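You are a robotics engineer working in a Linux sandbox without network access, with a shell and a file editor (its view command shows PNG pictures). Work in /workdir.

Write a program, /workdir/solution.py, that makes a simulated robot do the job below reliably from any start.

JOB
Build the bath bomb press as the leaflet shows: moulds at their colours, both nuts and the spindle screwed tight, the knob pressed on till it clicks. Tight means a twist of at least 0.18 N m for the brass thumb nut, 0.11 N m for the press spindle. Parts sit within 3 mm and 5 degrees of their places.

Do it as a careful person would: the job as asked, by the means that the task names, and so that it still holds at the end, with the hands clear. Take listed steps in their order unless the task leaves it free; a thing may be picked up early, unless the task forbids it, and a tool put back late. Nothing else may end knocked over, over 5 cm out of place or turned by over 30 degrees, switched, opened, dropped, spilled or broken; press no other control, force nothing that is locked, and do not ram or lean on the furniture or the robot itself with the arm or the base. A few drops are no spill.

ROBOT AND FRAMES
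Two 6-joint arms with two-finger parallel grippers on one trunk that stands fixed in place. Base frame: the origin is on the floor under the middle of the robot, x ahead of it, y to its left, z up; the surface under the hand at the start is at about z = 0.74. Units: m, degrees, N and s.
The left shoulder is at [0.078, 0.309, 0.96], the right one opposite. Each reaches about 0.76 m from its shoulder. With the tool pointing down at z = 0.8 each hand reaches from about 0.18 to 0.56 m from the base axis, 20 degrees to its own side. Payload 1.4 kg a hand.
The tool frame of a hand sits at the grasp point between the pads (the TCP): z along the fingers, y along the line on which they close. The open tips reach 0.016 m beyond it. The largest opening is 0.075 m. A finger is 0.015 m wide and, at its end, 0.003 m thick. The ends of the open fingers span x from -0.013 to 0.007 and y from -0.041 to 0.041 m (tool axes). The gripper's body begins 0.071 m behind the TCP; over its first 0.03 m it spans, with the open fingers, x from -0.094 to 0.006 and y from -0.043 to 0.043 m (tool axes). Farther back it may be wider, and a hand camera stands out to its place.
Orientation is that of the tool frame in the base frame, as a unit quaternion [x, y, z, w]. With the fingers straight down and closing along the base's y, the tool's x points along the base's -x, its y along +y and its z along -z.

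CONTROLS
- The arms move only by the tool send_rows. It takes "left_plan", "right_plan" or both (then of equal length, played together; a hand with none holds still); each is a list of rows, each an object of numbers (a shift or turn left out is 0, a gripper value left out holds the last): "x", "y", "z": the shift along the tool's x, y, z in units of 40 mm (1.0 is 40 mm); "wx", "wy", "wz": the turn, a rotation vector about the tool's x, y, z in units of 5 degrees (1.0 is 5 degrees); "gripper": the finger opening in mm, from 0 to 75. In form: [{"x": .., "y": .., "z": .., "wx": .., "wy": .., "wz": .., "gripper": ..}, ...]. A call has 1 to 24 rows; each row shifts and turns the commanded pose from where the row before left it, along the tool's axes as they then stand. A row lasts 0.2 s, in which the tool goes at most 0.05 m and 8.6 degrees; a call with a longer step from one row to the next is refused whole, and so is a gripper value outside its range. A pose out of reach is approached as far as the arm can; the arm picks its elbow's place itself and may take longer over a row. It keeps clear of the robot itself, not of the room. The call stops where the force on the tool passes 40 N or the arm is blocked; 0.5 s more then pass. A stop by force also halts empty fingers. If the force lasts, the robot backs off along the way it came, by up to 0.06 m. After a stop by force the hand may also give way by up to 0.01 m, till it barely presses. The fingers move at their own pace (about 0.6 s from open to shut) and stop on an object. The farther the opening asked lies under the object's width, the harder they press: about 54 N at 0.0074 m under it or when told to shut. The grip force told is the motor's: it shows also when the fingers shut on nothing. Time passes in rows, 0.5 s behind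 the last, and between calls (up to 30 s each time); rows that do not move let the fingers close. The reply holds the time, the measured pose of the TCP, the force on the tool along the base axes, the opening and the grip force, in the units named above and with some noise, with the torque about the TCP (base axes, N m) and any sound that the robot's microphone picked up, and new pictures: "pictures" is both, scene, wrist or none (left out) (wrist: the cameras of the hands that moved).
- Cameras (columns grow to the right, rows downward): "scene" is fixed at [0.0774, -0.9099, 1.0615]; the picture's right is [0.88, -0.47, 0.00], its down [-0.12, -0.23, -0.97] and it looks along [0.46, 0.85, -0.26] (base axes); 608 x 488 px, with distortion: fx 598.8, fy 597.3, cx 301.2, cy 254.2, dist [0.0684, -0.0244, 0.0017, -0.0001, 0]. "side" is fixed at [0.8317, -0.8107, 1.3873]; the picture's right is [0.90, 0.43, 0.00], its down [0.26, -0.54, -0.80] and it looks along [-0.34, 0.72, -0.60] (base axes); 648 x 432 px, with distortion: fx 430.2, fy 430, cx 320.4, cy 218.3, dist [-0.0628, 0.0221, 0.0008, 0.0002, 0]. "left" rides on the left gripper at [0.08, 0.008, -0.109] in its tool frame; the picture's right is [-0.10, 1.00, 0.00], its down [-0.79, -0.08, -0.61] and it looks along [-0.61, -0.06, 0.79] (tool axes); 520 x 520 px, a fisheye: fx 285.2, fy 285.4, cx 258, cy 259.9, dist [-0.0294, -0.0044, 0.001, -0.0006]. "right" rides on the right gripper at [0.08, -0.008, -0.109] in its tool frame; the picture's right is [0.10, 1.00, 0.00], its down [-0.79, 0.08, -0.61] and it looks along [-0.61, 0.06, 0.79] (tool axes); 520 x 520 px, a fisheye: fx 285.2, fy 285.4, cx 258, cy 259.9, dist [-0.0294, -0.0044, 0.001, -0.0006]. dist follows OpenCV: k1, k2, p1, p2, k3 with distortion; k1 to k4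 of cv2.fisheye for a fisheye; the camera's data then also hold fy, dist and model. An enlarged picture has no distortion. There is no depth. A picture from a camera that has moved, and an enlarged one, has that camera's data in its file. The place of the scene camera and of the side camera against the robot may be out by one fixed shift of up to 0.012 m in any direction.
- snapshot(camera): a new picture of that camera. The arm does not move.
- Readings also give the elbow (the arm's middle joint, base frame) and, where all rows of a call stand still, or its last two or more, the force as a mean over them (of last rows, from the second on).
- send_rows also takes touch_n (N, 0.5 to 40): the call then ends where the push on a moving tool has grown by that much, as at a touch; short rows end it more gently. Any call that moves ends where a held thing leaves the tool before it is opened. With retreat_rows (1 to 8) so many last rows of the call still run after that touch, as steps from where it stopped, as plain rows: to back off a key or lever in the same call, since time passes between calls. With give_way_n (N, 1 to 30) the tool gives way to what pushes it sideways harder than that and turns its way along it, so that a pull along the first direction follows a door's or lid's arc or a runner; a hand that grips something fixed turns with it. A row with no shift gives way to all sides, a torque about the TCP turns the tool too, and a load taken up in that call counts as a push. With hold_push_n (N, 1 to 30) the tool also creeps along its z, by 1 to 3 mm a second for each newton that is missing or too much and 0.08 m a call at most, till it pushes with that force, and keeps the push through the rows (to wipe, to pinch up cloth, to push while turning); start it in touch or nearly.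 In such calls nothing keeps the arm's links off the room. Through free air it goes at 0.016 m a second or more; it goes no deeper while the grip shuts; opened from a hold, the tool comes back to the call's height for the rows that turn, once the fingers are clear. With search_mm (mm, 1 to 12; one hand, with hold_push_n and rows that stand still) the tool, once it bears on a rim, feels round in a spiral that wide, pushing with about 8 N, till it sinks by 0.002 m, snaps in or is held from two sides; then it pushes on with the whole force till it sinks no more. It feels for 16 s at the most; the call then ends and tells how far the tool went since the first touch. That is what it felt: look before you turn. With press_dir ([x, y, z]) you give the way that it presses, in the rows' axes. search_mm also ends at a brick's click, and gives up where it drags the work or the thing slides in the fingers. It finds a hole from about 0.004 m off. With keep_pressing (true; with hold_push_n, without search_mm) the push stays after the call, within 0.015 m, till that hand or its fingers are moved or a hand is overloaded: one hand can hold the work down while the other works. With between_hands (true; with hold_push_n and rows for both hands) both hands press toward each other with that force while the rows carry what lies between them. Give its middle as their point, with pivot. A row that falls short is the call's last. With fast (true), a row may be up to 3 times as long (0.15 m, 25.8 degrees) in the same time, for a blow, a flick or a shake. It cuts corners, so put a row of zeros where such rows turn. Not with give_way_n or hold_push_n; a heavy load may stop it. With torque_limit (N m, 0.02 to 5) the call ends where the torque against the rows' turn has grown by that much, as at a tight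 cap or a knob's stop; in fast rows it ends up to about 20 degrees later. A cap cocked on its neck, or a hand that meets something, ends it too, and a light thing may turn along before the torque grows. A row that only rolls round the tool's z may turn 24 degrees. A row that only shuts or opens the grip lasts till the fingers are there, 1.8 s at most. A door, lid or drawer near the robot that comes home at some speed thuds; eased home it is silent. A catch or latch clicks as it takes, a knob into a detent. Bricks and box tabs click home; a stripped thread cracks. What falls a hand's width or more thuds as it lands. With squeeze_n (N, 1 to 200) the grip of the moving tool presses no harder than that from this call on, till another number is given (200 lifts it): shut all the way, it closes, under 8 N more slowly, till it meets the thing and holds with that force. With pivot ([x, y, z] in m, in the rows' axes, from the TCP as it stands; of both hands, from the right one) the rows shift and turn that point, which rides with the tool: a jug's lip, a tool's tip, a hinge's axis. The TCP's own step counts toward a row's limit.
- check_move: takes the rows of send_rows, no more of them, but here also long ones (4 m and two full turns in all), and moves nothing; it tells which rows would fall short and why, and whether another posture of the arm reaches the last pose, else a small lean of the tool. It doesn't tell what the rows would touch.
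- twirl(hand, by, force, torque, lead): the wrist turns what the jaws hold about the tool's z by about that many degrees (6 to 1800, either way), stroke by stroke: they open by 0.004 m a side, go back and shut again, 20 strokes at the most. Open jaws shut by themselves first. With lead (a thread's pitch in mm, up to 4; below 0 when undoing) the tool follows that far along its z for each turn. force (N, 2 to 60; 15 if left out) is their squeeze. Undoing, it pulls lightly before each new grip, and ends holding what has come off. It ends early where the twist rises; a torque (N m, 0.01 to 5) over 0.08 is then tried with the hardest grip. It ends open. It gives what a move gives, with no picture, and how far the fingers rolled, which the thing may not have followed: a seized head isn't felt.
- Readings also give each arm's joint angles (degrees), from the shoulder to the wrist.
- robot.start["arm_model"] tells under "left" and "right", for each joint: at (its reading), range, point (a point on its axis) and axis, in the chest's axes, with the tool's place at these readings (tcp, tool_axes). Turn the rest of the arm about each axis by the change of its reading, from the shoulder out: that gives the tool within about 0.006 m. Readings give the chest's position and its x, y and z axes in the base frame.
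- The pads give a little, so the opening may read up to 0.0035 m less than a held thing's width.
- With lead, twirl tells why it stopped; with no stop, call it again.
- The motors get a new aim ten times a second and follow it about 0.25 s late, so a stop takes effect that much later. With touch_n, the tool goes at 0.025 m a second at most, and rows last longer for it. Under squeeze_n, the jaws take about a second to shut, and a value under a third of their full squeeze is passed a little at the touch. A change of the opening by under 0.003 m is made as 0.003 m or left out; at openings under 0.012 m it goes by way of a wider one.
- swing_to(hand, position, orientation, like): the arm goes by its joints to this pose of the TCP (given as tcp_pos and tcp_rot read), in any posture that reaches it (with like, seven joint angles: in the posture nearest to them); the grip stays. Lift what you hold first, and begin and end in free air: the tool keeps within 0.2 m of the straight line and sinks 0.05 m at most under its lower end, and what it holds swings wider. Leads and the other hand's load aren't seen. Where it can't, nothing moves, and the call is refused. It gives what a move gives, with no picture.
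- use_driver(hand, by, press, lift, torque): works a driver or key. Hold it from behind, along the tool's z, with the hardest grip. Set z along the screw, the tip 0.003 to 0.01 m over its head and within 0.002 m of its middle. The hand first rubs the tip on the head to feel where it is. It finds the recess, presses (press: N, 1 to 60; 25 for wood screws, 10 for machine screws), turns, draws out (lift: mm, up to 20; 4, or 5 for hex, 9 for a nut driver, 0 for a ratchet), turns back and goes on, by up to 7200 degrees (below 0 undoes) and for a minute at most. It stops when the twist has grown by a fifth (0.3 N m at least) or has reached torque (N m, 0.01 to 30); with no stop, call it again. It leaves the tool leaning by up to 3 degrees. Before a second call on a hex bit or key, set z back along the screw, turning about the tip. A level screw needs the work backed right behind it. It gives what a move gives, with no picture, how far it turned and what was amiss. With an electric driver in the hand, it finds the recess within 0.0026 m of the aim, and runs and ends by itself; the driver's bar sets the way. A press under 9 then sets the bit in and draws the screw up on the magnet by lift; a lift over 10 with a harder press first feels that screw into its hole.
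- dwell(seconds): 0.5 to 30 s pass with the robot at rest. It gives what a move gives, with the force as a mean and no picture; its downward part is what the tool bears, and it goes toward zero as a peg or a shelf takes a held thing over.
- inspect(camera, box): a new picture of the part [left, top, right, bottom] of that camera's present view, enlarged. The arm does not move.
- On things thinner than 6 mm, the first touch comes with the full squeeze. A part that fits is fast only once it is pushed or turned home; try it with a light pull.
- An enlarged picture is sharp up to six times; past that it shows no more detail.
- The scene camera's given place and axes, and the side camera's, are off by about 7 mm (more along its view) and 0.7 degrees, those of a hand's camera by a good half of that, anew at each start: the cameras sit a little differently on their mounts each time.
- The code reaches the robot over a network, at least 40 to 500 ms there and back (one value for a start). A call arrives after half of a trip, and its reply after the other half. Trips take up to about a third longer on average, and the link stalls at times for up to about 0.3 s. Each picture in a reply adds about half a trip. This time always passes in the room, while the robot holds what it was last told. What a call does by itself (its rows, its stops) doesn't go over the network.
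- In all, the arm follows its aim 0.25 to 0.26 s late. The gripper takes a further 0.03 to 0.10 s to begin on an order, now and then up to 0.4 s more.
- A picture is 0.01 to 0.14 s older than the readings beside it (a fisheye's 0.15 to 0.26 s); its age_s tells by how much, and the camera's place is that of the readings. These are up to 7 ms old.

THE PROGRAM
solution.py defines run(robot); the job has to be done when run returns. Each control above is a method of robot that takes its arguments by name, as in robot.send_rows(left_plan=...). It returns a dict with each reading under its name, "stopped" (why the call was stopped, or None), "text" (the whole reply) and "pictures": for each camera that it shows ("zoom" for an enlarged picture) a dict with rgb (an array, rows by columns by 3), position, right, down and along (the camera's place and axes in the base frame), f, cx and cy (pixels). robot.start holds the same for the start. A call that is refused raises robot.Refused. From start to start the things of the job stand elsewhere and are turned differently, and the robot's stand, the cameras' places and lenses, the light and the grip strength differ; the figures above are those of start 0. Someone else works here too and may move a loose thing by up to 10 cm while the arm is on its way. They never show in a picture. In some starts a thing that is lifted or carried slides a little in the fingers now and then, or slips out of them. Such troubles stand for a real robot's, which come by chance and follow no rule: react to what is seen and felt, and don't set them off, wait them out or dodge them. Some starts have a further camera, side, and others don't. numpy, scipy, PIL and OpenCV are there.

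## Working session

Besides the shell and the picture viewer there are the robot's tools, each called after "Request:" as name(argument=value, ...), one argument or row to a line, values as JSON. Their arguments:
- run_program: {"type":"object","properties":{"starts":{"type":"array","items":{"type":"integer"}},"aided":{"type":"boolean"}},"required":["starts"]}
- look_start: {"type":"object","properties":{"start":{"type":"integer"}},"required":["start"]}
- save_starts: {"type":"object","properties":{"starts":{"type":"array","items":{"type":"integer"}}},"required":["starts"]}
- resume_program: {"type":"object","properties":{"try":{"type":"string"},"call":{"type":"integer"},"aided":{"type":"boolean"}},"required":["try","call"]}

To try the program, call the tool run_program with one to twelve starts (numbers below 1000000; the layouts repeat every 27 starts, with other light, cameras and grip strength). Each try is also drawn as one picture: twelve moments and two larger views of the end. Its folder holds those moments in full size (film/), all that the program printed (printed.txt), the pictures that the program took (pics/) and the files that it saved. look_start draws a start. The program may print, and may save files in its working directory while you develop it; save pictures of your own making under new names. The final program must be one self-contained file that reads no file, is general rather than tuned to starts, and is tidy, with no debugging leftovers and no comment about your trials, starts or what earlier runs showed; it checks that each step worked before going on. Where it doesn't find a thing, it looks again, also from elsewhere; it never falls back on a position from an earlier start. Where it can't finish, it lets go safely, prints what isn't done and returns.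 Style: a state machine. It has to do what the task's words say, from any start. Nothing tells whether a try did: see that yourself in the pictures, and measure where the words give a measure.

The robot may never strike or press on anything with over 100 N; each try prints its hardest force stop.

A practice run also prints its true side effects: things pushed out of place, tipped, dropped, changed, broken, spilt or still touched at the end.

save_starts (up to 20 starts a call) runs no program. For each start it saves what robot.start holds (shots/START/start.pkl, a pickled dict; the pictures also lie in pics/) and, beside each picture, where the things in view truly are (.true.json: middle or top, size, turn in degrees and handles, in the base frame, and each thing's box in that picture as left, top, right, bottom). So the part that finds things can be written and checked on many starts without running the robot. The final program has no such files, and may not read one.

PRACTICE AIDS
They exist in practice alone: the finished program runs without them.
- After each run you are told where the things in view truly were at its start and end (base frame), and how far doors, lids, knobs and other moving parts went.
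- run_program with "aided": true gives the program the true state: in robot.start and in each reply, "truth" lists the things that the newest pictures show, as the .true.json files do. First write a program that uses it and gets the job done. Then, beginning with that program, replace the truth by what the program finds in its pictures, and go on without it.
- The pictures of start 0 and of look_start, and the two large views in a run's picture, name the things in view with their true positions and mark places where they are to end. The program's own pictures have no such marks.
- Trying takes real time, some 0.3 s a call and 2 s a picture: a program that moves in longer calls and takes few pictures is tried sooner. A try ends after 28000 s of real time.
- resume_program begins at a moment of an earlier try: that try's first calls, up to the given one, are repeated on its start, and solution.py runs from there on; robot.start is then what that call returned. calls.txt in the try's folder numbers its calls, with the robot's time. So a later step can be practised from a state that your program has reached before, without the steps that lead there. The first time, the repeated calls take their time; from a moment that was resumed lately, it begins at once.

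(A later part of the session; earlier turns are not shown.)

```bash
cd /workdir && cat src/p4_world.py
```

```text
# ---------------------------------------------------------------- what is known

ARM_DOUBT = np.concatenate([np.array([0.7, 0.7, 0.7, 3.5, 3.5, 3.5, 0, 0.03, 0.1, 0.3, 1.0, 0]) * DEG,
                            np.array([0.05, 0.05, 0.07, 0.12, 0.12, 0.12]) * DEG, spread(18, 1.2)])
DRIFT = slice(12, 18)
SIGHT = 0.38


class Body:
    """A thing or a camera: its pose on its parent, which is an arm, another body or the room."""

    def __init__(self, name, shape, parent, local):
        self.name, self.shape, self.parent, self.local = name, shape, parent, local
        self.fit, self.confirmed = None, False

    def seen(self):
        return self.fit is not None and self.fit.merit() > self.shape.sure

    def pose(self):
        return self.parent.pose() @ self.local if self.parent else self.local

    def jacobian(self, size):
        result = self.parent.jacobian(size) if self.parent else np.zeros((6, size))
        result[:, self.block] += adjoint(self.pose())
        return result

    def nudge(self, step):
        self.local = self.local @ from_twist(step)

    def deck(self, tiles):
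        """The tiles that lie over this body, at the height of its deck."""
        tiles = tiles * (1, 1, 0) + (self.pose()[2, 3] + self.shape.deck * MM) * Z
        return tiles[self.shape.gap(carry(inverse(self.pose()), tiles)) < 30 * MM]

    def scatter(self, doubt):
        return scatter(self.local, doubt, np.array([0, 0, 8 * MM]) if isinstance(self.parent, Arm) else None)


def scatter(place, doubt, pivot=None):
    """The covariance of a pose that is in doubt along its parent's axes and about a pivot."""
    root = adjoint(inverse(place) @ shift(place[:3, 3] if pivot is None else pivot)) * doubt
    return root @ root.T


@dataclass
class Fit:
    """A thing's pose before a camera, how firmly the picture fixes it, and the share of edges found."""
    placed: np.ndarray
    firmness: np.ndarray
    pull: np.ndarray
    share: float
    colour: float
    count: int
    surprise: float

    def merit(self, colourless=0.8):
        """How well the picture bears the pose out; a fit with no colour to it keeps that share."""
        return self.share * min(1, colourless + self.colour) - 0.005 * self.surprise


class World:
    """The filter over both arms, their cameras and all things."""

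    def __init__(self, start):
        self.members, self.things, self.refuted, self.cov = [], [], [], np.zeros((0, 0))
        self.arms = [Arm(start, side) for side in ('left', 'right')]
        for arm in self.arms:
            picture = start['pictures'][arm.side]
            axes = Rotation.from_matrix(np.transpose([picture[key] for key in ('right', 'down', 'along')])).as_matrix()
            self.enrol(arm, ARM_DOUBT)
            arm.camera = self.enrol(Body('camera', None, arm, inverse(arm.reading) @ pose(axes, picture['position'])),
                                    spread((3, 3, 5), 0.3))
            arm.hand = self.enrol(Body('hand', hand_shape(arm.opening), arm, pose()), np.zeros(6))

    def enrol(self, member, doubt):
        member.block = slice(len(self.cov), len(self.cov) + len(doubt))
        self.cov = np.pad(self.cov, (0, len(doubt)))
        self.members.append(member)
        self.doubt(member, doubt)
        return member

    def doubt(self, member, more):
        self.cov[member.block, member.block] += np.diag(np.square(more))

    def add(self, name, place, cov):
        body = self.enrol(Body(name, SHAPES[name], None, place), np.zeros(6))
        self.cov[body.block, body.block] = cov
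        self.things.append(body)
        return body

    def forget(self, body):
        self.things.remove(body)
        self.members.remove(body)
        kept = np.concatenate([np.arange(len(self.cov))[member.block] for member in self.members])
        self.cov, start = self.cov[np.ix_(kept, kept)], 0
        for member in self.members:
            member.block = slice(start, start + member.block.stop - member.block.start)
            start = member.block.stop

    def loosen(self, body, doubt):
        self.cov[body.block, body.block] += body.scatter(doubt)

    def reframe(self, body, symmetry):
        """Describes a body in another frame in which it looks the same."""
        slope, body.local = adjoint(inverse(symmetry)), body.local @ symmetry
        self.cov[body.block] = slope @ self.cov[body.block]
        self.cov[:, body.block] = self.cov[:, body.block] @ slope.T

    def hand_over(self, body, parent):
        """Gives a body another parent and keeps all that is known of its pose."""
        body.local, slope = self.relation(body, parent)
        body.parent = parent
        self.cov[body.block] = slope @ self.cov
        self.cov[:, body.block] = self.cov @ slope.T

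    def relation(self, body, frame):
        """A body's pose in a frame, and how it changes with the filter's state."""
        place, slope = body.pose(), body.jacobian(len(self.cov))
        if frame is None:
            return place, adjoint(inverse(place)) @ slope
        return inverse(frame.pose()) @ place, adjoint(inverse(place)) @ (slope - frame.jacobian(len(self.cov)))

    def learn(self, body, frame, measured, firmness, pull=np.zeros(6)):
        """The iterated Kalman update for a measured pose of body in frame."""
        total = np.zeros(len(self.cov))
        for _ in range(5):
            placed, slope = self.relation(body, frame)
            link = self.cov @ slope.T
            gain = link @ np.linalg.inv(np.eye(6) + firmness @ slope @ link)
            step = gain @ (firmness @ (slope @ total - to_twist(inverse(measured) @ placed)) + pull) - total
            total += step
            for member in self.members:
                member.nudge(step[member.block])
            if abs(step).max() < 2e-3:
                break
        self.cov -= gain @ firmness @ link.T
        self.cov = (self.cov + self.cov.T) / 2

    def drift(self, arm):
        """Lets the part of an arm's error that depends on its posture fade as the arm moves."""
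        kept = np.exp(-norm(arm.q - arm.seen_from) / (30 * DEG) - 0.02)
        block = np.arange(len(self.cov))[arm.block][DRIFT]
        arm.errors[DRIFT] *= kept
        arm.seen_from = arm.q
        self.cov[block] *= kept
        self.cov[:, block] *= kept
        self.cov[block, block] += (1 - kept ** 2) * ARM_DOUBT[DRIFT] ** 2

    def absorb(self, view, arm, watched):
        """Fits the fingers and every thing in view to a picture; each thing keeps its fit.

        watched tells by how much some things may have shifted since they were last seen.
        """
        self.drift(arm)
        for each in self.arms:
            each.hand.shape = hand_shape(each.opening, each is not arm)
        view.arm, view.q = arm, arm.q
        view.screens = [(inverse(arm.camera.pose()) @ each.hand.pose(), each.hand.shape) for each in self.arms]
        if not arm.held:
            self.match(view, arm.hand)
            view.screens[self.arms.index(arm)] = inverse(arm.camera.local), arm.hand.shape
        eye = arm.camera.pose()[:3, 3]
        for thing in sorted(self.things, key=lambda t: (norm(t.pose()[:3, 3] - eye) + 0.1) / len(t.shape.edges) ** 0.5):
            self.match(view, thing, watched.get(thing))

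    def match(self, view, body, slack=None):
        camera, bare = view.arm.camera, body is view.arm.hand
        placed, slope = self.relation(body, camera)
        body.fit = None
        if norm(placed[:3, 3]) > SIGHT + body.shape.radius:
            return
        cov = slope @ self.cov @ slope.T
        screens = [] if bare else view.screens + self.screens(camera.pose(), body)
        body.fit = fit_shape(view, body.shape, placed, cov, screens, bare)
        for times, surer in ((1, 0), (3, 0.12)) if slack is not None else ():
            more = body.scatter(times * slack) + body.shape.slide
            other = fit_shape(view, body.shape, placed, cov + more, screens)
            if other and other.merit() > max(body.shape.sure + surer, body.fit.merit() + 0.08 if body.fit else 0):
                note('  shifted', body.name, to_twist(inverse(placed) @ other.placed) / spread(1, 1), body.fit and round(body.fit.merit(), 2), round(other.merit(), 2))  # dev
                self.cov[body.block, body.block] += more
                body.fit = other
            if body.fit is None or body.seen():
                break
        if body.seen():
            self.learn(body, camera, body.fit.placed, body.fit.firmness, body.fit.pull)
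            body.confirmed |= body.fit.merit() > body.shape.sure + 0.15 and norm(placed[:3, 3]) < 0.2

    def screens(self, camera, but=None):
        return [(inverse(camera) @ thing.pose(), thing.shape) for thing in self.things if thing is not but]

    def locate(self, body, view):
        """Tries rough guesses round a strayed body's last place; takes it back among the things if one fits."""
        last, doubt, best = body.local, spread((20, 40, 0.1), (0.05, 0.05, 5)), (0.55, None)
        guesses = grid((0, -0.08, 0.08), (0, -0.11, 0.11), np.array([0, -15, 15, -30, 30]) * DEG)
        for x, y, yaw in sorted(guesses, key=lambda guess: norm(guess * (1, 1, 0.25))):
            for flip in (0, np.pi):
                body.local = shift((x, y, 0)) @ last @ yawed(yaw + flip)
                placed, slope = self.relation(body, view.arm.camera)
                fit = fit_shape(view, body.shape, placed, slope @ self.cov @ slope.T + body.scatter(doubt),
                                view.screens + self.screens(view.arm.camera.pose()))
                if fit and fit.count > 100 and fit.merit(0.2) > best[0]:
                    best = fit.merit(0.2), body.local
            if best[1] is not None:
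                body.local = best[1]
                self.loosen(body, doubt)
                self.things.append(body)
                return self.match(view, body)
        body.local = last

    def find(self, names, views, guesses=(), upset=False):
        """Searches the pictures for things, first at the guesses, and adds those found.

        With upset it also looks for things that are knocked over or lie on other things.
        """
        for view in views:
            view.eye = view.arm.pose(view.q) @ view.arm.camera.local
        wanted, claims = list(names), []

        def accept(merit, name, place, cov, guessed):
            if name in wanted and (guessed or not self.taken(SHAPES[name], place)):
                note('  found', name, round(merit, 2), place[:3, 3] / MM, place[:3, 2])  # dev
                self.add(name, place, cov)
                wanted.remove(name)

        for name in dict.fromkeys(names):
            for index, place in enumerate(itertools.chain(guesses, self.leads(name, names.count(name), views, upset))):
                guessed = index < len(guesses)
                if guessed or not self.taken(SHAPES[name], place):
                    merit, place, cov = self.claim(name, place, views, upset)
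                    claims.append((merit, name, place, cov, guessed))
                    if merit > max(SHAPES[name].sure + 0.2, 0.78 * upset):
                        accept(*claims.pop())
                if name not in wanted:
                    break
        for claim in sorted(claims, key=FIRST, reverse=True):
            shape = SHAPES[claim[1]]
            if claim[0] > max(shape.sure + (0.02 if shape.mass else -0.08), 0.6 * upset):
                accept(*claim)
        note('  unsure', *['%s %.2f %s' % (c[1], c[0], (c[2][:3, 3] / MM).round()) for c in sorted(claims, key=FIRST, reverse=True) if c[1] in wanted][:3])  # dev

    def leads(self, name, count, views, upset):
        """Places worth a closer fit."""
        shape, tiles = SHAPES[name], grid(np.arange(0.22, 0.77, 0.06), np.arange(-0.69, 0.52, 0.06), [TABLE])
        if upset:
            tiles = np.vstack([tiles, *(thing.deck(tiles) for thing in self.things if thing.shape.deck is not None)])
        rests, leads = resting_poses(name, upset), []
        for view in views:
            near = norm(tiles - view.eye[:3, 3]) < 0.49 if view.focus is None else norm((tiles - view.focus)[:, :2]) < 0.16
            leads += self.sweep(view, shape, rests, tiles[near], count + (12 if upset else 2))
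        yield from distinct(leads, 20)

    def sweep(self, view, shape, rests, tiles, count):
        """The likeliest places of a shape on some tiles by one picture, with their rates."""
        leads, screens, free = [], view.screens + self.screens(view.eye), self.unexplained(view)
        steps = grid(*[np.arange(-28, 29, 4) * MM] * 2, [0])
        tint, camera = view.chart(2)[8 + shape.colours[0]], inverse(view.eye)
        for tile, rest in itertools.product(tiles, rests):
            placed = camera @ shift(tile) @ rest
            moves = np.hstack([steps @ rest[:3, :3], 0 * steps])
            pixels = view.project(carry(placed, shape.spots[::5] + moves[::2, None, :3]))
            if (view.sample(tint, pixels)[..., 0] * view.inside(pixels)).mean(1).max() < 0.25:
                continue
            edges, spots, colours = visible(view, shape, placed, screens)
            if len(edges) >= 0.22 * len(shape.edges) and len(spots) >= 4:
                rates = view.rate(placed, moves, edges[::1 + len(edges) // 90], spots, colours, 2, free)
                leads += [(rates[i], shift(tile + steps[i]) @ rest) for i in peaks(steps, rates, 10 * MM, 2, 0.8)]
        vacant = (lead for lead in sorted(leads, key=lambda lead: -lead[0]) if not self.taken(shape, lead[1]))
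        leads = list(itertools.islice(vacant, 12 * count))
        return [(max(rate for rate, other in leads if other is place), place) for place in distinct(leads, count)]

    def unexplained(self, view):
        """A map of a picture that is blank along the edges of the known things."""
        free = np.ones(view.rgb.shape[:2], 'uint8')
        for thing in self.things:
            placed = inverse(view.eye) @ thing.pose()
            edges = visible(view, thing.shape, placed, view.screens + self.screens(view.eye, thing))[0][:, None]
            ends = view.project(carry(placed, edges[..., :3] + edges[..., 3:] * [[-5 * MM], [5 * MM]]))
            cv2.polylines(free, list(ends.round().astype('int32')), False, 0, 4)
        return free

    def claim(self, name, guess, views, upset):
        """The merit, pose and covariance of a thing near a guess; a part may also lean on something."""
        shape = SHAPES[name]
        merit, place, cov = self.evidence(shape, guess, spread(3, (0.5, 0.5, 5 * (upset or not shape.round))), views)
        if shape.mass and 0.3 < merit < 0.78:
            leaning = self.evidence(shape, guess, spread((4, 4, 5), 8 if shape.round else 4), views)
            if leaning[0] > merit + 0.04 and carry(leaning[1], shape.cloud)[:, 2].min() > TABLE - 5 * MM:
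                merit, place, cov = leaning
        strikes = sum(other == name and alike(place, old) for other, old in self.refuted)
        return merit - 0.08 * strikes, place, cov

    def evidence(self, shape, guess, doubt, views):
        """How well all pictures together bear out a shape near a guess, and its pose and covariance by them."""
        prior = np.linalg.inv(scatter(guess, doubt + 1e-4, carry(guess, shape.middle)) + shape.slide)
        place, cov, unsure = guess, np.linalg.inv(prior), spread(1.5, 0.5) ** 2
        for _ in range(2):
            fits = [(view, fit_shape(view, shape, inverse(view.eye) @ place, cov, view.screens + self.screens(view.eye)))
                    for view in views]
            fits = [(view, fit) for view, fit in fits if fit]
            weights = np.array([fit.count / norm(fit.placed[:3, 3]) ** 3 for _, fit in fits])
            merit = weights @ [fit.merit(0.3) for _, fit in fits] / (weights.sum() + 1e-9)
            if merit < 0.3:
                break
            firmness, pull = prior.copy(), prior @ to_twist(inverse(place) @ guess)
            for view, fit in fits:
                soften = np.linalg.inv(np.eye(6) + fit.firmness * unsure) * (fit.merit(0.3) > 0.8 * merit)
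                firmness += soften @ fit.firmness
                pull += soften @ (fit.firmness @ to_twist(inverse(place) @ view.eye @ fit.placed) + fit.pull)
            place, cov = place @ from_twist(np.linalg.solve(firmness, pull)), np.linalg.inv(firmness) + np.diag(unsure)
        return merit, place, cov

    def taken(self, shape, place):
        """Whether a part at this place would stand well inside another one."""
        core = carry(place, (shape.cloud + shape.middle) / 2)
        return shape.mass and any(other.shape.gap(carry(inverse(other.pose()), core)).min() < -2 * MM
                                  for other in self.things if other.shape.mass
                                  and norm(carry(other.pose(), other.shape.middle) - core[0]) < shape.radius + other.shape.radius)


def alike(place, other):
    return norm(place[:3, 3] - other[:3, 3]) < 8 * MM and place[:3, 2] @ other[:3, 2] > 0.95


def distinct(leads, count):
    """The places of the best leads that differ."""
    if not leads:
        return []
    rates = np.array([rate for rate, _ in leads])
    places = np.array([np.append(place[:3, 3], 15 * MM * place[:3, 2]) for _, place in leads])
    return [leads[i][1] for i in peaks(places, rates, 6 * MM, count, 0.4)]


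def visible(view, shape, placed, screens, bare=False):
    """The edge points, spots and spots' colours of a shape that the camera should see."""
    eye = inverse(placed)[:3, 3]
    edges = shape.outline(eye)
    points = np.vstack([edges[:, :3], shape.spots])
    ahead = carry(placed, points)
    shown = view.inside(view.project(ahead)) & (ahead[:, 2] > 0.02)
    if shown.any() and not bare:
        shown &= ~shape.hides(points, eye, -0.2 * MM)
        sight = carry(placed, shape.middle)
        for where, other in screens:
            middle = carry(where, other.middle)
            along = np.clip(middle @ sight / (sight @ sight), 0, 1)
            if norm(middle - along * sight) < other.radius + along * shape.radius + 5 * MM:
                local = inverse(where)
                shown[shown] = ~other.hides(carry(local, ahead[shown]), local[:3, 3], 0.8 * MM)
    return edges[shown[:len(edges)]], shape.spots[shown[len(edges):]], shape.colours[shown[len(edges):]]


def fit_shape(view, shape, placed, cov, screens, bare=False):
    """The best fit of a shape near a pose that is known to cov; None if too little of it shows."""
    cov = cov + np.diag(spread(0.1, 0.02) ** 2)
    seen = visible(view, shape, placed, screens, bare)
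    if len(seen[0]) < 20:
        return None
    fits = []
    for move in likely_moves(view, placed, cov, *seen):
        start = placed @ from_twist(move)
        if norm(move[:3]) > 3 * MM:
            seen = visible(view, shape, start, screens, bare)
        if len(seen[0]) >= 20:
            fits.append(refine(view, start, placed, cov, *seen))
    return max(fits, key=Fit.merit, default=None)


def likely_moves(view, placed, cov, edges, spots, colours):
    """A beam search, coarse to fine, along the ways in which the outline is most in doubt."""
    edges = edges[::1 + len(edges) // 130]
    root = np.linalg.cholesky(cov)
    _, pixels, ways = np.linalg.svd(view.trace(placed, edges)[2] @ root / np.sqrt(len(edges)), full_matrices=False)
    if pixels[0] < 0.8:
        return np.zeros((1, 6))
    step = 1.0
    while np.prod(2 * (3 * pixels // step) + 1) > 8000:
        step *= 2
    beam, reach = np.zeros((1, 6)), 3 * pixels // step
    while step >= 1:
        tries = (beam[:, None] + grid(*(np.arange(-n, n + 1) for n in reach)) * step / (pixels + 1e-9)).reshape(-1, 6)
        rates = view.rate(placed, tries @ ways @ root.T, edges, spots, colours, max(step / 2, 1)) * np.exp(-0.01 * norm(tries) ** 2)
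        beam = tries[peaks(tries * pixels, rates, max(1.5 * step, 2.5), 8 if step > 1 else 3, 0.85)]
        step /= 2
        reach = 1 * (2 * pixels > step)
    return beam @ ways @ root.T


def peaks(places, rates, apart, count, floor):
    """Indices of the highest rates that lie apart and reach a share of the best."""
    chosen, free = [], rates >= floor * rates.max()
    while free.any() and len(chosen) < count:
        chosen.append(np.where(free, rates, -1).argmax())
        free &= norm(places - places[chosen[-1]]) > apart
    return chosen


def refine(view, placed, expected, cov, edges, spots, colours):
    """Draws an outline onto the picture's edges."""
    prior = np.linalg.inv(cov)
    for reach in (3, 2, 1.5):
        pixels, normals, slope = view.trace(placed, edges)
        offsets, strength = view.nearest_edges(pixels, normals, reach)
        trust = np.minimum(strength / 0.5, 1) * (strength > 0.12) / (0.7 ** 2 + (0.4 * MM * norm(slope[:, :3])) ** 2)
        strayed, step = to_twist(inverse(expected) @ placed), np.zeros(6)
        for _ in range(4):
            weighted = slope.T * trust / (1 + ((offsets - slope @ step) / (0.35 * reach)) ** 2)
            step = np.linalg.solve(prior + weighted @ slope, weighted @ offsets - prior @ strayed)
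        placed, offsets = placed @ from_twist(step), offsets - slope @ step
    soften = np.linalg.inv(np.eye(6) + weighted @ slope * spread(0.12, 0.05) ** 2)
    shades = np.round(view.project(carry(placed, spots))).astype(int).clip(0, view.size - 1)
    return Fit(placed, soften @ weighted @ slope, soften @ weighted @ offsets,
               share=np.mean((strength > 0.15) * np.exp(-(offsets / 1.1) ** 4)),
               colour=view.chart(1)[8 + colours, shades[:, 1], shades[:, 0]].mean() if len(spots) else 1.0,
               count=len(edges), surprise=(strayed + step) @ prior @ (strayed + step))
```

```bash
cd /workdir && cat src/p5_plan.py src/dev.py
```

```text
# ---------------------------------------------------------------- planning

FAR = 30 * MM
APPROACH = 50 * MM
TIPS = 15.5 * MM
# Where the pads may take a round part: their height on it, how far ahead of the TCP, and its width there.
GRIPS = {'lower': [(21, 5.5, 43.8), (2.5, 10.5, 54)], 'upper': [(30.5, 10.5, 54), (9, 5.5, 43.8)],
         'sleeve': [(41, 4.5, 54.8)], 'tube': [(56.5, 9, 21)], 'nut': [(10.5, 11.5, 29)],
         'spindle': [(46, 9.5, 28)], 'knob': [(17, 9.5, 55)]}


class Trouble(Exception):
    """Something has not gone as planned."""


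class Room:
    """What a hand must keep clear of: the table, and the things and hands that are not left out."""

    def __init__(self, world, *left_out):
        placed = [(thing.pose(), thing.shape) for thing in world.things
                  if thing not in left_out and thing.parent not in set(left_out) & set(world.arms)]
        placed += [(arm.pose(), BERTH) for arm in world.arms if arm not in left_out]
        clouds = [carry(place, shape.cloud) for place, shape in placed]
        self.solids = [(inverse(place), shape) for place, shape in placed]
        self.cloud = np.vstack([np.zeros((0, 3)), *clouds])
        self.low = np.reshape([cloud.min(0) for cloud in clouds], (-1, 3)) - FAR
        self.high = np.reshape([cloud.max(0) for cloud in clouds], (-1, 3)) + FAR

    def gaps(self, place, shape, floor=TABLE):
        """Points on or near a shape at this place, and how much room there is at each."""
        own = carry(place, shape.cloud)
        gaps = np.minimum(own[:, 2] - floor, FAR)
        for k in np.flatnonzero(((own.max(0) > self.low) & (own.min(0) < self.high)).all(1)):
            near = ((own > self.low[k]) & (own < self.high[k])).all(1)
            local, other = self.solids[k]
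            gaps[near] = np.minimum(gaps[near], other.gap(carry(local, own[near])))
        others = self.cloud[((self.cloud > own.min(0) - FAR) & (self.cloud < own.max(0) + FAR)).all(1)]
        return np.vstack([own, others]), np.append(gaps, shape.gap(carry(inverse(place), others)))

    def clear(self, place, shape):
        """Whether a part at this place would lie on the bare table, well away from all else."""
        return self.gaps(shift(-5 * MM * Z) @ place, shape, floor=-1)[1].min() > 25 * MM

    def headway(self, place, shape):
        """How far to lift a part, so that it comes free though the arm sags."""
        rises = (rise for rise in np.arange(15, 135, 5) * MM if self.gaps(shift(rise * Z) @ place, shape)[1].min() > 6 * MM)
        return next(rises, 15 * MM) + 30 * MM * shape.mass

    def margin(self, tool, hand):
        """The hand's room, as a multiple of how far each part of it may stray."""
        points, gaps = self.gaps(tool, hand)
        return (gaps / straying(points - tool[:3, 3])).min()

    def gap(self, arm, q, opening):
        """The least room round the hand and its load."""
        tool = arm.pose(q)
        movers = [(tool, hand_shape(opening))] + ([(tool @ arm.held.local, arm.held.shape)] if arm.held else [])
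        return min(self.gaps(*mover)[1].min() for mover in movers)


def straying(levers):
    return 2.5 * MM + 0.05 * np.minimum(norm(levers), 0.12)


def backed(tool, distance):
    return tool @ shift(-distance * Z)


def outward(arm, place):
    """The heading from an arm's shoulder to a place, in that place's frame."""
    return bearing(place[:3, :3].T @ (place[:3, 3] - arm.points[0]))


def drawn_in(arm, tool, q):
    """The joints for a pose that is drawn toward the shoulder as far as needed; q if none will do."""
    inward = unit((arm.points[0] - tool[:3, 3]) * (1, 1, 0))
    tries = (arm.solve(shift(pull * inward) @ tool, q) for pull in np.arange(0, 0.25, 0.01))
    return next((found for found in tries if found is not None), q)


def raised(arm, q, height):
    tool = arm.pose(q)
    return q if tool[2, 3] >= height else drawn_in(arm, shift((height - tool[2, 3]) * Z) @ tool, q)


def between(arm, a, b, share):
    """The joints part of the way from a to b, with the tool's height and tilt changed in proportion."""
    q = a + share * (b - a)
    tool, mean = arm.pose(q), (1 - share) * arm.pose(a)[2] + share * arm.pose(b)[2]
    righted = tool @ pose(turn(np.cross(unit(mean[:3]), tool[2, :3])))
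    return drawn_in(arm, shift((mean[3] - tool[2, 3]) * Z) @ righted, q)


def route(room, arm, goal, opening):
    """A way to the goal that is as low as leaves enough room."""
    ends = np.array([room.gap(arm, q, opening) - 2 * MM for q in (arm.q, goal)])
    best = -np.inf, None
    for height in (0, 0.82, 0.86, 0.9, 0.94, 0.97, 1.0, 1.04):
        corners, way, spare = [arm.q, raised(arm, arm.q, height), raised(arm, goal, height), goal], [], 0
        for leg, (a, b) in enumerate(itertools.pairwise(corners)):
            length = arm.spaced([a, b], np.zeros(1))[1]
            for share in np.linspace(0, 1, 2 + int(length / (20 * MM)))[1:-1]:
                way.append(between(arm, a, b, share))
                need = (ends[0], min(ends + 0.3 * length * np.array([share, 1 - share])) if not height else FAR, ends[1])
                spare = min(spare, room.gap(arm, way[-1], opening) - min(need[leg], 22 * MM))
            way.append(b)
        if spare > best[0] + 2 * MM:
            best = spare, way
        if spare == 0:
            break
    note('  route', arm.side, round(max(arm.pose(q)[2, 3] for q in best[1]), 3), round(best[0] / MM, 1))  # dev
    return best[1]


def vantages(world, arm, point, nearest):
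    """Tool poses that give a hand's camera a free view of a point from above, each from a new side."""
    room, camera, choices, eyes = Room(world, arm), arm.camera.local, [], []
    solids = [(local, hand_shape(40 * MM) if shape is BERTH else shape) for local, shape in room.solids]
    screens = [(local, shape) for local, shape in solids if shape.gap(carry(local, point[None]))[0] > 3 * MM]
    for distance, heading, tilt, across, down in itertools.product(
            nearest + np.array([0, 0.04, 0.09, 0.15]), range(-90, 91, 30), (-15, 0, 15, 30), (-0.5, 0, 0.5), (-0.7, -0.3)):
        axes = aimed(outward(arm, shift(point)) + heading * DEG, tilt * DEG)
        ray = axes @ camera[:3, :3] @ unit(np.array([across, down, 1]))
        cost = distance + 0.2 * (1 + ray[2]) + 0.02 * norm([across, down]) + 1e-4 * abs(heading)
        choices.append((cost, point - distance * ray, axes))
    for _, eye, axes in sorted(choices, key=FIRST):
        tool = pose(axes, eye - axes @ camera[:3, 3])
        q = None if any(norm(eye - other) < 0.4 * nearest for other in eyes) else arm.solve(tool)
        if q is not None and arm.ease(q) > 4 * DEG and room.gap(arm, q, 75 * MM) > 25 * MM and not any(
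                shape.hides(carry(local, point[None]), carry(local, eye), 2 * MM)[0] for local, shape in screens):
            eyes.append(eye)
            yield tool


@dataclass(eq=False)
class Hold:
    """A way to hold a part: the tool's pose in the part's frame, and the part's width between the pads.

    The fingers come to it wider by spare. Only a square hold will do to fit the part.
    """
    tool: np.ndarray
    width: float
    cost: float = 0.0
    square: bool = True
    spare: float = 12 * MM

    def opening(self):
        return min(self.width + self.spare, 75 * MM)


def gripping(height, ahead, tilt):
    return shift(height * MM * Z) @ pose(aimed(0, tilt * DEG)) @ shift(-ahead * MM * Z)


def round_holds(name):
    shape, most = SHAPES[name], 90 if SHAPES[name].reversible else 180
    for rank, (height, ahead, width) in enumerate(next(GRIPS[word] for word in name.split() if word in GRIPS)):
        hand = hand_shape((width + 3) * MM)
        for tilt, short in itertools.product(range(most, -most - 1, -5), (0, 3)):
            tool = gripping(height, ahead + short, tilt)
            if min(shape.gap(carry(tool, hand.cloud)).min(), hand.gap(carry(inverse(tool), shape.cloud)).min()) > 0:
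                yield Hold(tool, width * MM, 0.01 * abs(tilt) + 0.1 * short + 0.3 * rank, name != 'nut' or not tilt)


def slab_holds(name):
    """Holds across a slab, by its width or by its thickness; bite is how far the tips pass its edge."""
    shape = SHAPES[name]
    wide, _, thick = np.ptp(shape.cloud, axis=0)
    middle = itertools.product([0], range(-30, 21, 10), range(-40, 41, 5), (13, 9, 7, 5))
    aside = itertools.product((-32, -18, 18, 32), (-30, -10, 10), range(-40, 41, 10), (11, 7))
    for (side, width, height), (along, tilt, lean, bite) in itertools.product(
            ((0, wide, thick), (90, thick, wide)), itertools.chain(middle, aside)):
        depth, sine, cosine = min(height / 2, 7 * MM), abs(np.sin(lean * DEG)), np.cos(lean * DEG)
        frame = shift(shape.middle) @ pose(turn(side * DEG * Y)) @ shift((0, along * MM, height / 2 - depth))
        reach = width / 2 * sine - depth * cosine + bite * MM - TIPS
        cost = 0.01 * abs(tilt + 8) + 0.02 * (abs(lean) + abs(along)) + 0.2 * abs(9 - bite) + 0.005 * side
        yield Hold(frame @ pose(aimed(-90 * DEG, tilt * DEG, lean * DEG)) @ shift(reach * Z), width, cost,
                   not (side or lean or along), 12 * MM + max(width * (cosine - 1) + 2 * depth * sine, 0))


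@lru_cache
def holds_of(name):
    """The ways to hold a part, cheapest first."""
    return sorted((round_holds if SHAPES[name].round else slab_holds)(name), key=lambda hold: hold.cost)


def flips_of(shape):
    return [pose(), shift(shape.middle) @ pose(turn(np.pi * Y)) @ shift(-shape.middle)][:1 + shape.reversible]


def turns_of(shape, place):
    """The turns of a part about its axis that make no odds to it; a round part's first one leaves its y level."""
    if shape.round:
        return [yawed(bearing(place[2]) + angle * DEG) for angle in range(0, 360, 15)]
    return [pose(), yawed(np.pi)]


def best_turn(room, arm, place, hold, rise, turns, roll=0.0, insist=0.07, least=0.2):
    """The turn of a hold about a part's axis that leaves most room to come, and to go straight up by rise.

    Gives its worth and the turn, which is None if none is worth least. It prefers the wrist near roll.
    """
    hand, choices, best = hand_shape(hold.opening()), [], (-np.inf, -1.0, None)
    for spin in turns:
        tool = place @ spin @ hold.tool
        if tool[2, 2] < -0.3 and carry(tool, hand.cloud)[:, 2].min() > TABLE + 3 * MM * least:
            column, q, worth = [tool, backed(tool, APPROACH), shift(rise * Z) @ tool], None, 2.5
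            for each in column:
                q = arm.solve(each, q)
                if q is None:
                    break
                worth = min(worth, (arm.ease(q) / DEG - 3) / 4)
            else:
                choices.append((insist * abs(arm.roll(q) - roll), worth, column, spin))
    for penalty, worth, column, spin in sorted(choices, key=lambda choice: choice[0] - choice[1]):
        for each in column:
            if worth > max(least, best[0] + penalty):
                worth = min(worth, room.margin(each, hand))
        if worth > max(least, best[0] + penalty):
            best = worth - penalty, worth, spin
    return best[1:]


def releases(name, hold, fall=12 * MM):
    """For each firm stance the best way to let a part go into it, if need be tipped or from a small height.

    Gives the cost, and the part's pose over the origin as it is let go and at rest.
    """
    shape, hand = SHAPES[name], hand_shape(hold.opening()).cloud
    level = yawed(np.pi / 2 - bearing(hold.tool[:, 1])) if shape.round else pose()
    for rest, feet in stances(name):
        tippings, ways = np.arctan2(feet, carry(rest, shape.centre)[2]), []
        for side, share, spin in itertools.product((0, 1), (0, 0.25, 0.5, 0.75), (level, yawed(np.pi) @ level)):
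            tipped = shift(feet[side] * X) @ pose(turn(share * tippings[side] * Y)) @ shift(-feet[side] * X) @ rest @ spin
            tool = tipped @ hold.tool
            drop = max((0.8 * straying(hand) - carry(tool, hand)[:, 2]).max(), 0)
            if drop < fall and tool[2, 2] < -0.3 and abs(tippings).min() > 9 * DEG:
                ways.append((2 * (1 - rest[2, 2]) + share + 0.1 * drop / MM, shift(drop * Z) @ tipped, rest @ spin))
        if ways:
            yield min(ways, key=FIRST)


@dataclass
class Pick:
    """A hand and its hold on a part, which is first flipped and then spun."""
    worth: float
    arm: Arm
    hold: Hold
    flip: np.ndarray = None
    spin: np.ndarray = None


class Planner:
    """Works out which hand should take a part, how, and whether by way of a spot on the table."""

    def __init__(self, world, part, seat, rise):
        self.arms, self.part, self.shape, self.seat, self.rise = world.arms, part, part.shape, seat, rise
        self.room = Room(world, part, *world.arms)
        self.at_seat = lru_cache(None)(self.worth_at_seat)

    def worth_at_seat(self, arm, hold):
        """A nut needs room for a whole stroke."""
        if not hold.square:
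            return -1
        needs = [turns_of(self.shape, self.seat)]
        if self.part.name == 'nut':
            needs = [[yawed(outward(arm, self.seat) + angle * DEG)] for angle in (-90, 0, 90)]
        return min(best_turn(self.room, arm, self.seat, hold, self.rise, turns)[0] for turns in needs)

    def picks(self, place, rise, **wishes):
        for hold, arm, flip in itertools.product(holds_of(self.part.name), self.arms, flips_of(self.shape)):
            worth, spin = best_turn(self.room, arm, place @ flip, hold, rise, turns_of(self.shape, place @ flip), **wishes)
            if spin is not None:
                yield Pick(min(worth, 1.5) - hold.cost, arm, hold, flip, spin)

    def plan(self, **wishes):
        """The best pick, and whether it serves to put the part straight on its seat."""
        place, picks, best = self.part.pose(), [], (-np.inf, None)
        for least in 0.2, -0.5:
            for pick in self.picks(place, self.room.headway(place, self.shape), least=least, **wishes):
                if 1.5 - pick.hold.cost < best[0] + 0.01:
                    break
                picks.append(pick)
                there = self.at_seat(pick.arm, pick.hold)
                if there > 0.6:
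                    best = max(best, (min(pick.worth, there - pick.hold.cost), pick), key=FIRST)
            if picks:
                return (best[1], True) if best[1] else (self.staging(picks)[0], False)
        raise Trouble(f'the {self.part.name} is out of reach')

    @cached_property
    def free_spots(self):
        spots = grid(np.arange(0.26, 0.56, 0.02), np.arange(-0.5, 0.43, 0.02), [TABLE])
        return spots[[self.room.clear(shift(spot), self.shape) for spot in spots]]

    def spots(self, giver):
        """Some free spots within easy reach of this hand and of one that can fit the part."""
        spots = self.free_spots
        strains = {arm: abs(norm((spots - arm.points[0])[:, :2]) - 0.36) for arm in self.arms}
        takers = [arm for arm in self.arms if any(self.at_seat(arm, hold) > 0.6 for hold in holds_of(self.part.name)[:4])]
        costs = np.maximum(strains[giver], np.min([strains[arm] for arm in takers or self.arms], 0))
        costs += 0.3 * norm(spots - self.seat[:3, 3])
        return spots[peaks(spots, 1 / (0.1 + costs), 50 * MM, 6, 0)] if len(spots) else spots

    def handy(self, place):
        """Whether a part could be taken from this pose to its seat, or to a more upright stance."""
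        return any(self.at_seat(pick.arm, pick.hold) > 0.6
                   or any(rest[2, 2] > place[2, 2] + 0.3 for _, _, rest in releases(self.part.name, pick.hold))
                   for pick in self.picks(place, 20 * MM, least=0.8))

    def staging(self, picks):
        """The pick by which to set the part down where it is handier, with its poses as it is let go and at rest."""
        yaws = [yawed(angle * DEG) for angle in range(0, 360, 30 if self.shape.round else 180)]
        for fussy, fall in (True, 12 * MM), (False, 60 * MM):
            options = [(cost - pick.worth, pick, tipped, rest)
                       for pick in picks for cost, tipped, rest in releases(self.part.name, pick.hold, fall)]
            for _, pick, tipped, rest in sorted(options, key=FIRST)[:40]:
                hold = replace(pick.hold, tool=tipped @ pick.hold.tool)
                for spot in self.spots(pick.arm):
                    untried = yaws
                    for _ in range(1 if rest[2, 2] > 0.99 else 4):
                        _, yaw = best_turn(self.room, pick.arm, shift(spot), hold, 30 * MM, untried, least=0.5)
                        if yaw is not None and (not fussy or self.handy(shift(spot) @ yaw @ rest)):
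                            return pick, shift(spot) @ yaw @ tipped, shift(spot) @ yaw @ rest
                        untried = [] if yaw is None else [other for other in untried if other is not yaw]
        raise Trouble(f'there is nowhere to set down the {self.part.name}')


import pickle, os, time, sys, traceback
np.set_printoptions(precision=2, suppress=True, linewidth=200)
class Rec:
    def __init__(s, robot):
        s.r = robot; s.start = robot.start; s.Refused = robot.Refused; s.f = open('log.pkl', 'wb'); s.put(('start', {}, robot.start)); s.n = 0; s.clock = 0
    def put(s, x): pickle.dump(x, s.f); s.f.flush()
    def __getattr__(s, n):
        def f(**k):
            j = s.__dict__.get('job'); key = j and j.arm.side + '_plan'
            if j and j.arm.held and s.state in ('bring', 'set_down') and len(k.get(key, ())) > 7:
                w = next((w for w in DROP if w in j.step.name and DROP[w]), None)
                if w:
                    share = DROP[w].pop(0)
                    if share is not None:
                        rows = [dict(r) for r in k[key][:max(3, int(share * len(k[key])))]]; rows[-2]['gripper'] = 75; note('DROP', share)
                        r = s.r.send_rows(**{key: rows}); s.put((n, {key: rows}, r)); s.n += 1
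                        r = s.r.send_rows(**{key: [{'gripper': 0}]}); r = dict(r, stopped='the held thing left the tool'); s.put((n, {}, r)); s.n += 1; return r
            r = getattr(s.r, n)(**k); s.put((n, k, r)); s.n += 1; s.clock = r.get('clock', s.clock); return r
        return f
REC = None
def note(*a):
    with open('notes.txt', 'a') if REC else open(os.dup(1), 'w') as f: print('%4d %4.0f' % (REC.n, REC.clock) if REC else '', *a, file=f)
def shown(rig, v):
    W = rig.world; sc = 1.5
    note('    look', v.arm.side[0], ' '.join('%s:%.2f' % (t.name[:1] + t.name[-11:-8] if ' m' in t.name else t.name[:5], t.fit.merit()) for t in W.things if t.fit and (t.fit.merit() < 0.5 and t.fit.count > 40 and 'tray' not in t.name or t in rig.watched or t is v.arm.held)))
    if not REC: return
    im = cv2.resize(v.rgb, None, fx=sc, fy=sc, interpolation=cv2.INTER_CUBIC); im = (255 * np.clip(im / np.percentile(im, 99), 0, 1) ** 0.8).astype('uint8'); cam = v.arm.camera.pose()
    for t in W.things:
        T = inverse(cam) @ t.pose(); e = visible(v, t.shape, T, v.screens + W.screens(cam, t))[0]
        for u in v.project(carry(T, e[:, :3])): cv2.circle(im, tuple(int(x) for x in ((u + 0.5) * sc - 0.5) * 16), 12, (0, 255, 0) if t.seen() else (255, 0, 0), -1, cv2.LINE_AA, 4)
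    os.makedirs('ov', exist_ok=True); cv2.imwrite('ov/%04d.jpg' % REC.n, im[..., ::-1])
class Un(pickle.Unpickler):
    def find_class(s, m, n): return globals()[n] if n in globals() and not m.startswith(('numpy', 'scipy')) else super().find_class(m, n)
class Pk(pickle.Pickler):
    def reducer_override(s, o):
        if isinstance(o, type) and globals().get(o.__name__) is o and not o.__module__.startswith(('numpy', 'scipy')): return eval, (repr(o.__name__),)
        return NotImplemented
def dump(x):
    seen_ = {}
    def go(o):
        if id(o) in seen_: return seen_[id(o)]
        if isinstance(o, Shape): return ('@shape', next((k for k in SHAPES if SHAPES[k] is o), None))
        if isinstance(o, (list, tuple, set)): return type(o)(go(e) for e in o)
        if isinstance(o, dict): return ['@dict'] + [(go(k), go(v)) for k, v in o.items()]
        if globals().get(type(o).__name__) is type(o) and hasattr(o, '__dict__'):
            d = seen_[id(o)] = {'@': type(o).__name__}
            d.update({k: go(v) for k, v in o.__dict__.items() if k != 'robot'}); return d
        return o
    return go(x)
def undump(x):
    seen_ = {}
    def go(o):
        if isinstance(o, tuple) and len(o) == 2 and isinstance(o[0], str) and o[0] == '@shape': return SHAPES.get(o[1])
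        if isinstance(o, list) and o and isinstance(o[0], str) and o[0] == '@dict': return {go(k): go(v) for k, v in o[1:]}
        if isinstance(o, (list, tuple)): return type(o)(go(e) for e in o)
        if isinstance(o, dict):
            if id(o) not in seen_:
                r = seen_[id(o)] = object.__new__(globals()[o['@']]); r.__dict__.update({k: go(v) for k, v in o.items() if k != '@'})
            return seen_[id(o)]
        return o
    return go(x)
def checkpoint(job, state):
    note('==', state.__name__, job.step.name if job.step else '', job.arm.side if job.arm else '')
    if REC:
        os.makedirs('st', exist_ok=True); os.path.exists('st/%04d.pkl' % REC.n) or pickle.dump((state.__name__, dump(job)), open('st/%04d.pkl' % REC.n, 'wb'))
def restore(path):
    name, d = pickle.load(open(path, 'rb')); job = undump(d); return job, getattr(job, name)
def run(robot):
    global REC
    REC = Rec(robot)
    if RESUME:
        job, state = restore(RESUME); job.robot = REC; [setattr(a.hand,'shape',hand_shape(a.opening)) for a in job.arms]; REC.n = int(RESUME[-8:-4])
    else:
        job = Job(REC); state = job.survey
    REC.job = job; t0 = time.time(); said = []
    try:
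        while state:
            checkpoint(job, state); REC.state = state.__name__
            try:
                state = state()
            except Trouble as trouble:
                note('TROUBLE', trouble); said.append('%d %s: %s' % (REC.n, job.step.name, str(trouble)[-45:])); state = job.recover
    except Exception:
        note(traceback.format_exc()); print(traceback.format_exc()[-300:])
    print('%.0f s real, %.0f s;' % (time.time() - t0, REC.clock), '; '.join(said[:12]))
DROP = {}
SKIP = ()
def skipped(step): return any(s in step.name for s in SKIP)
```

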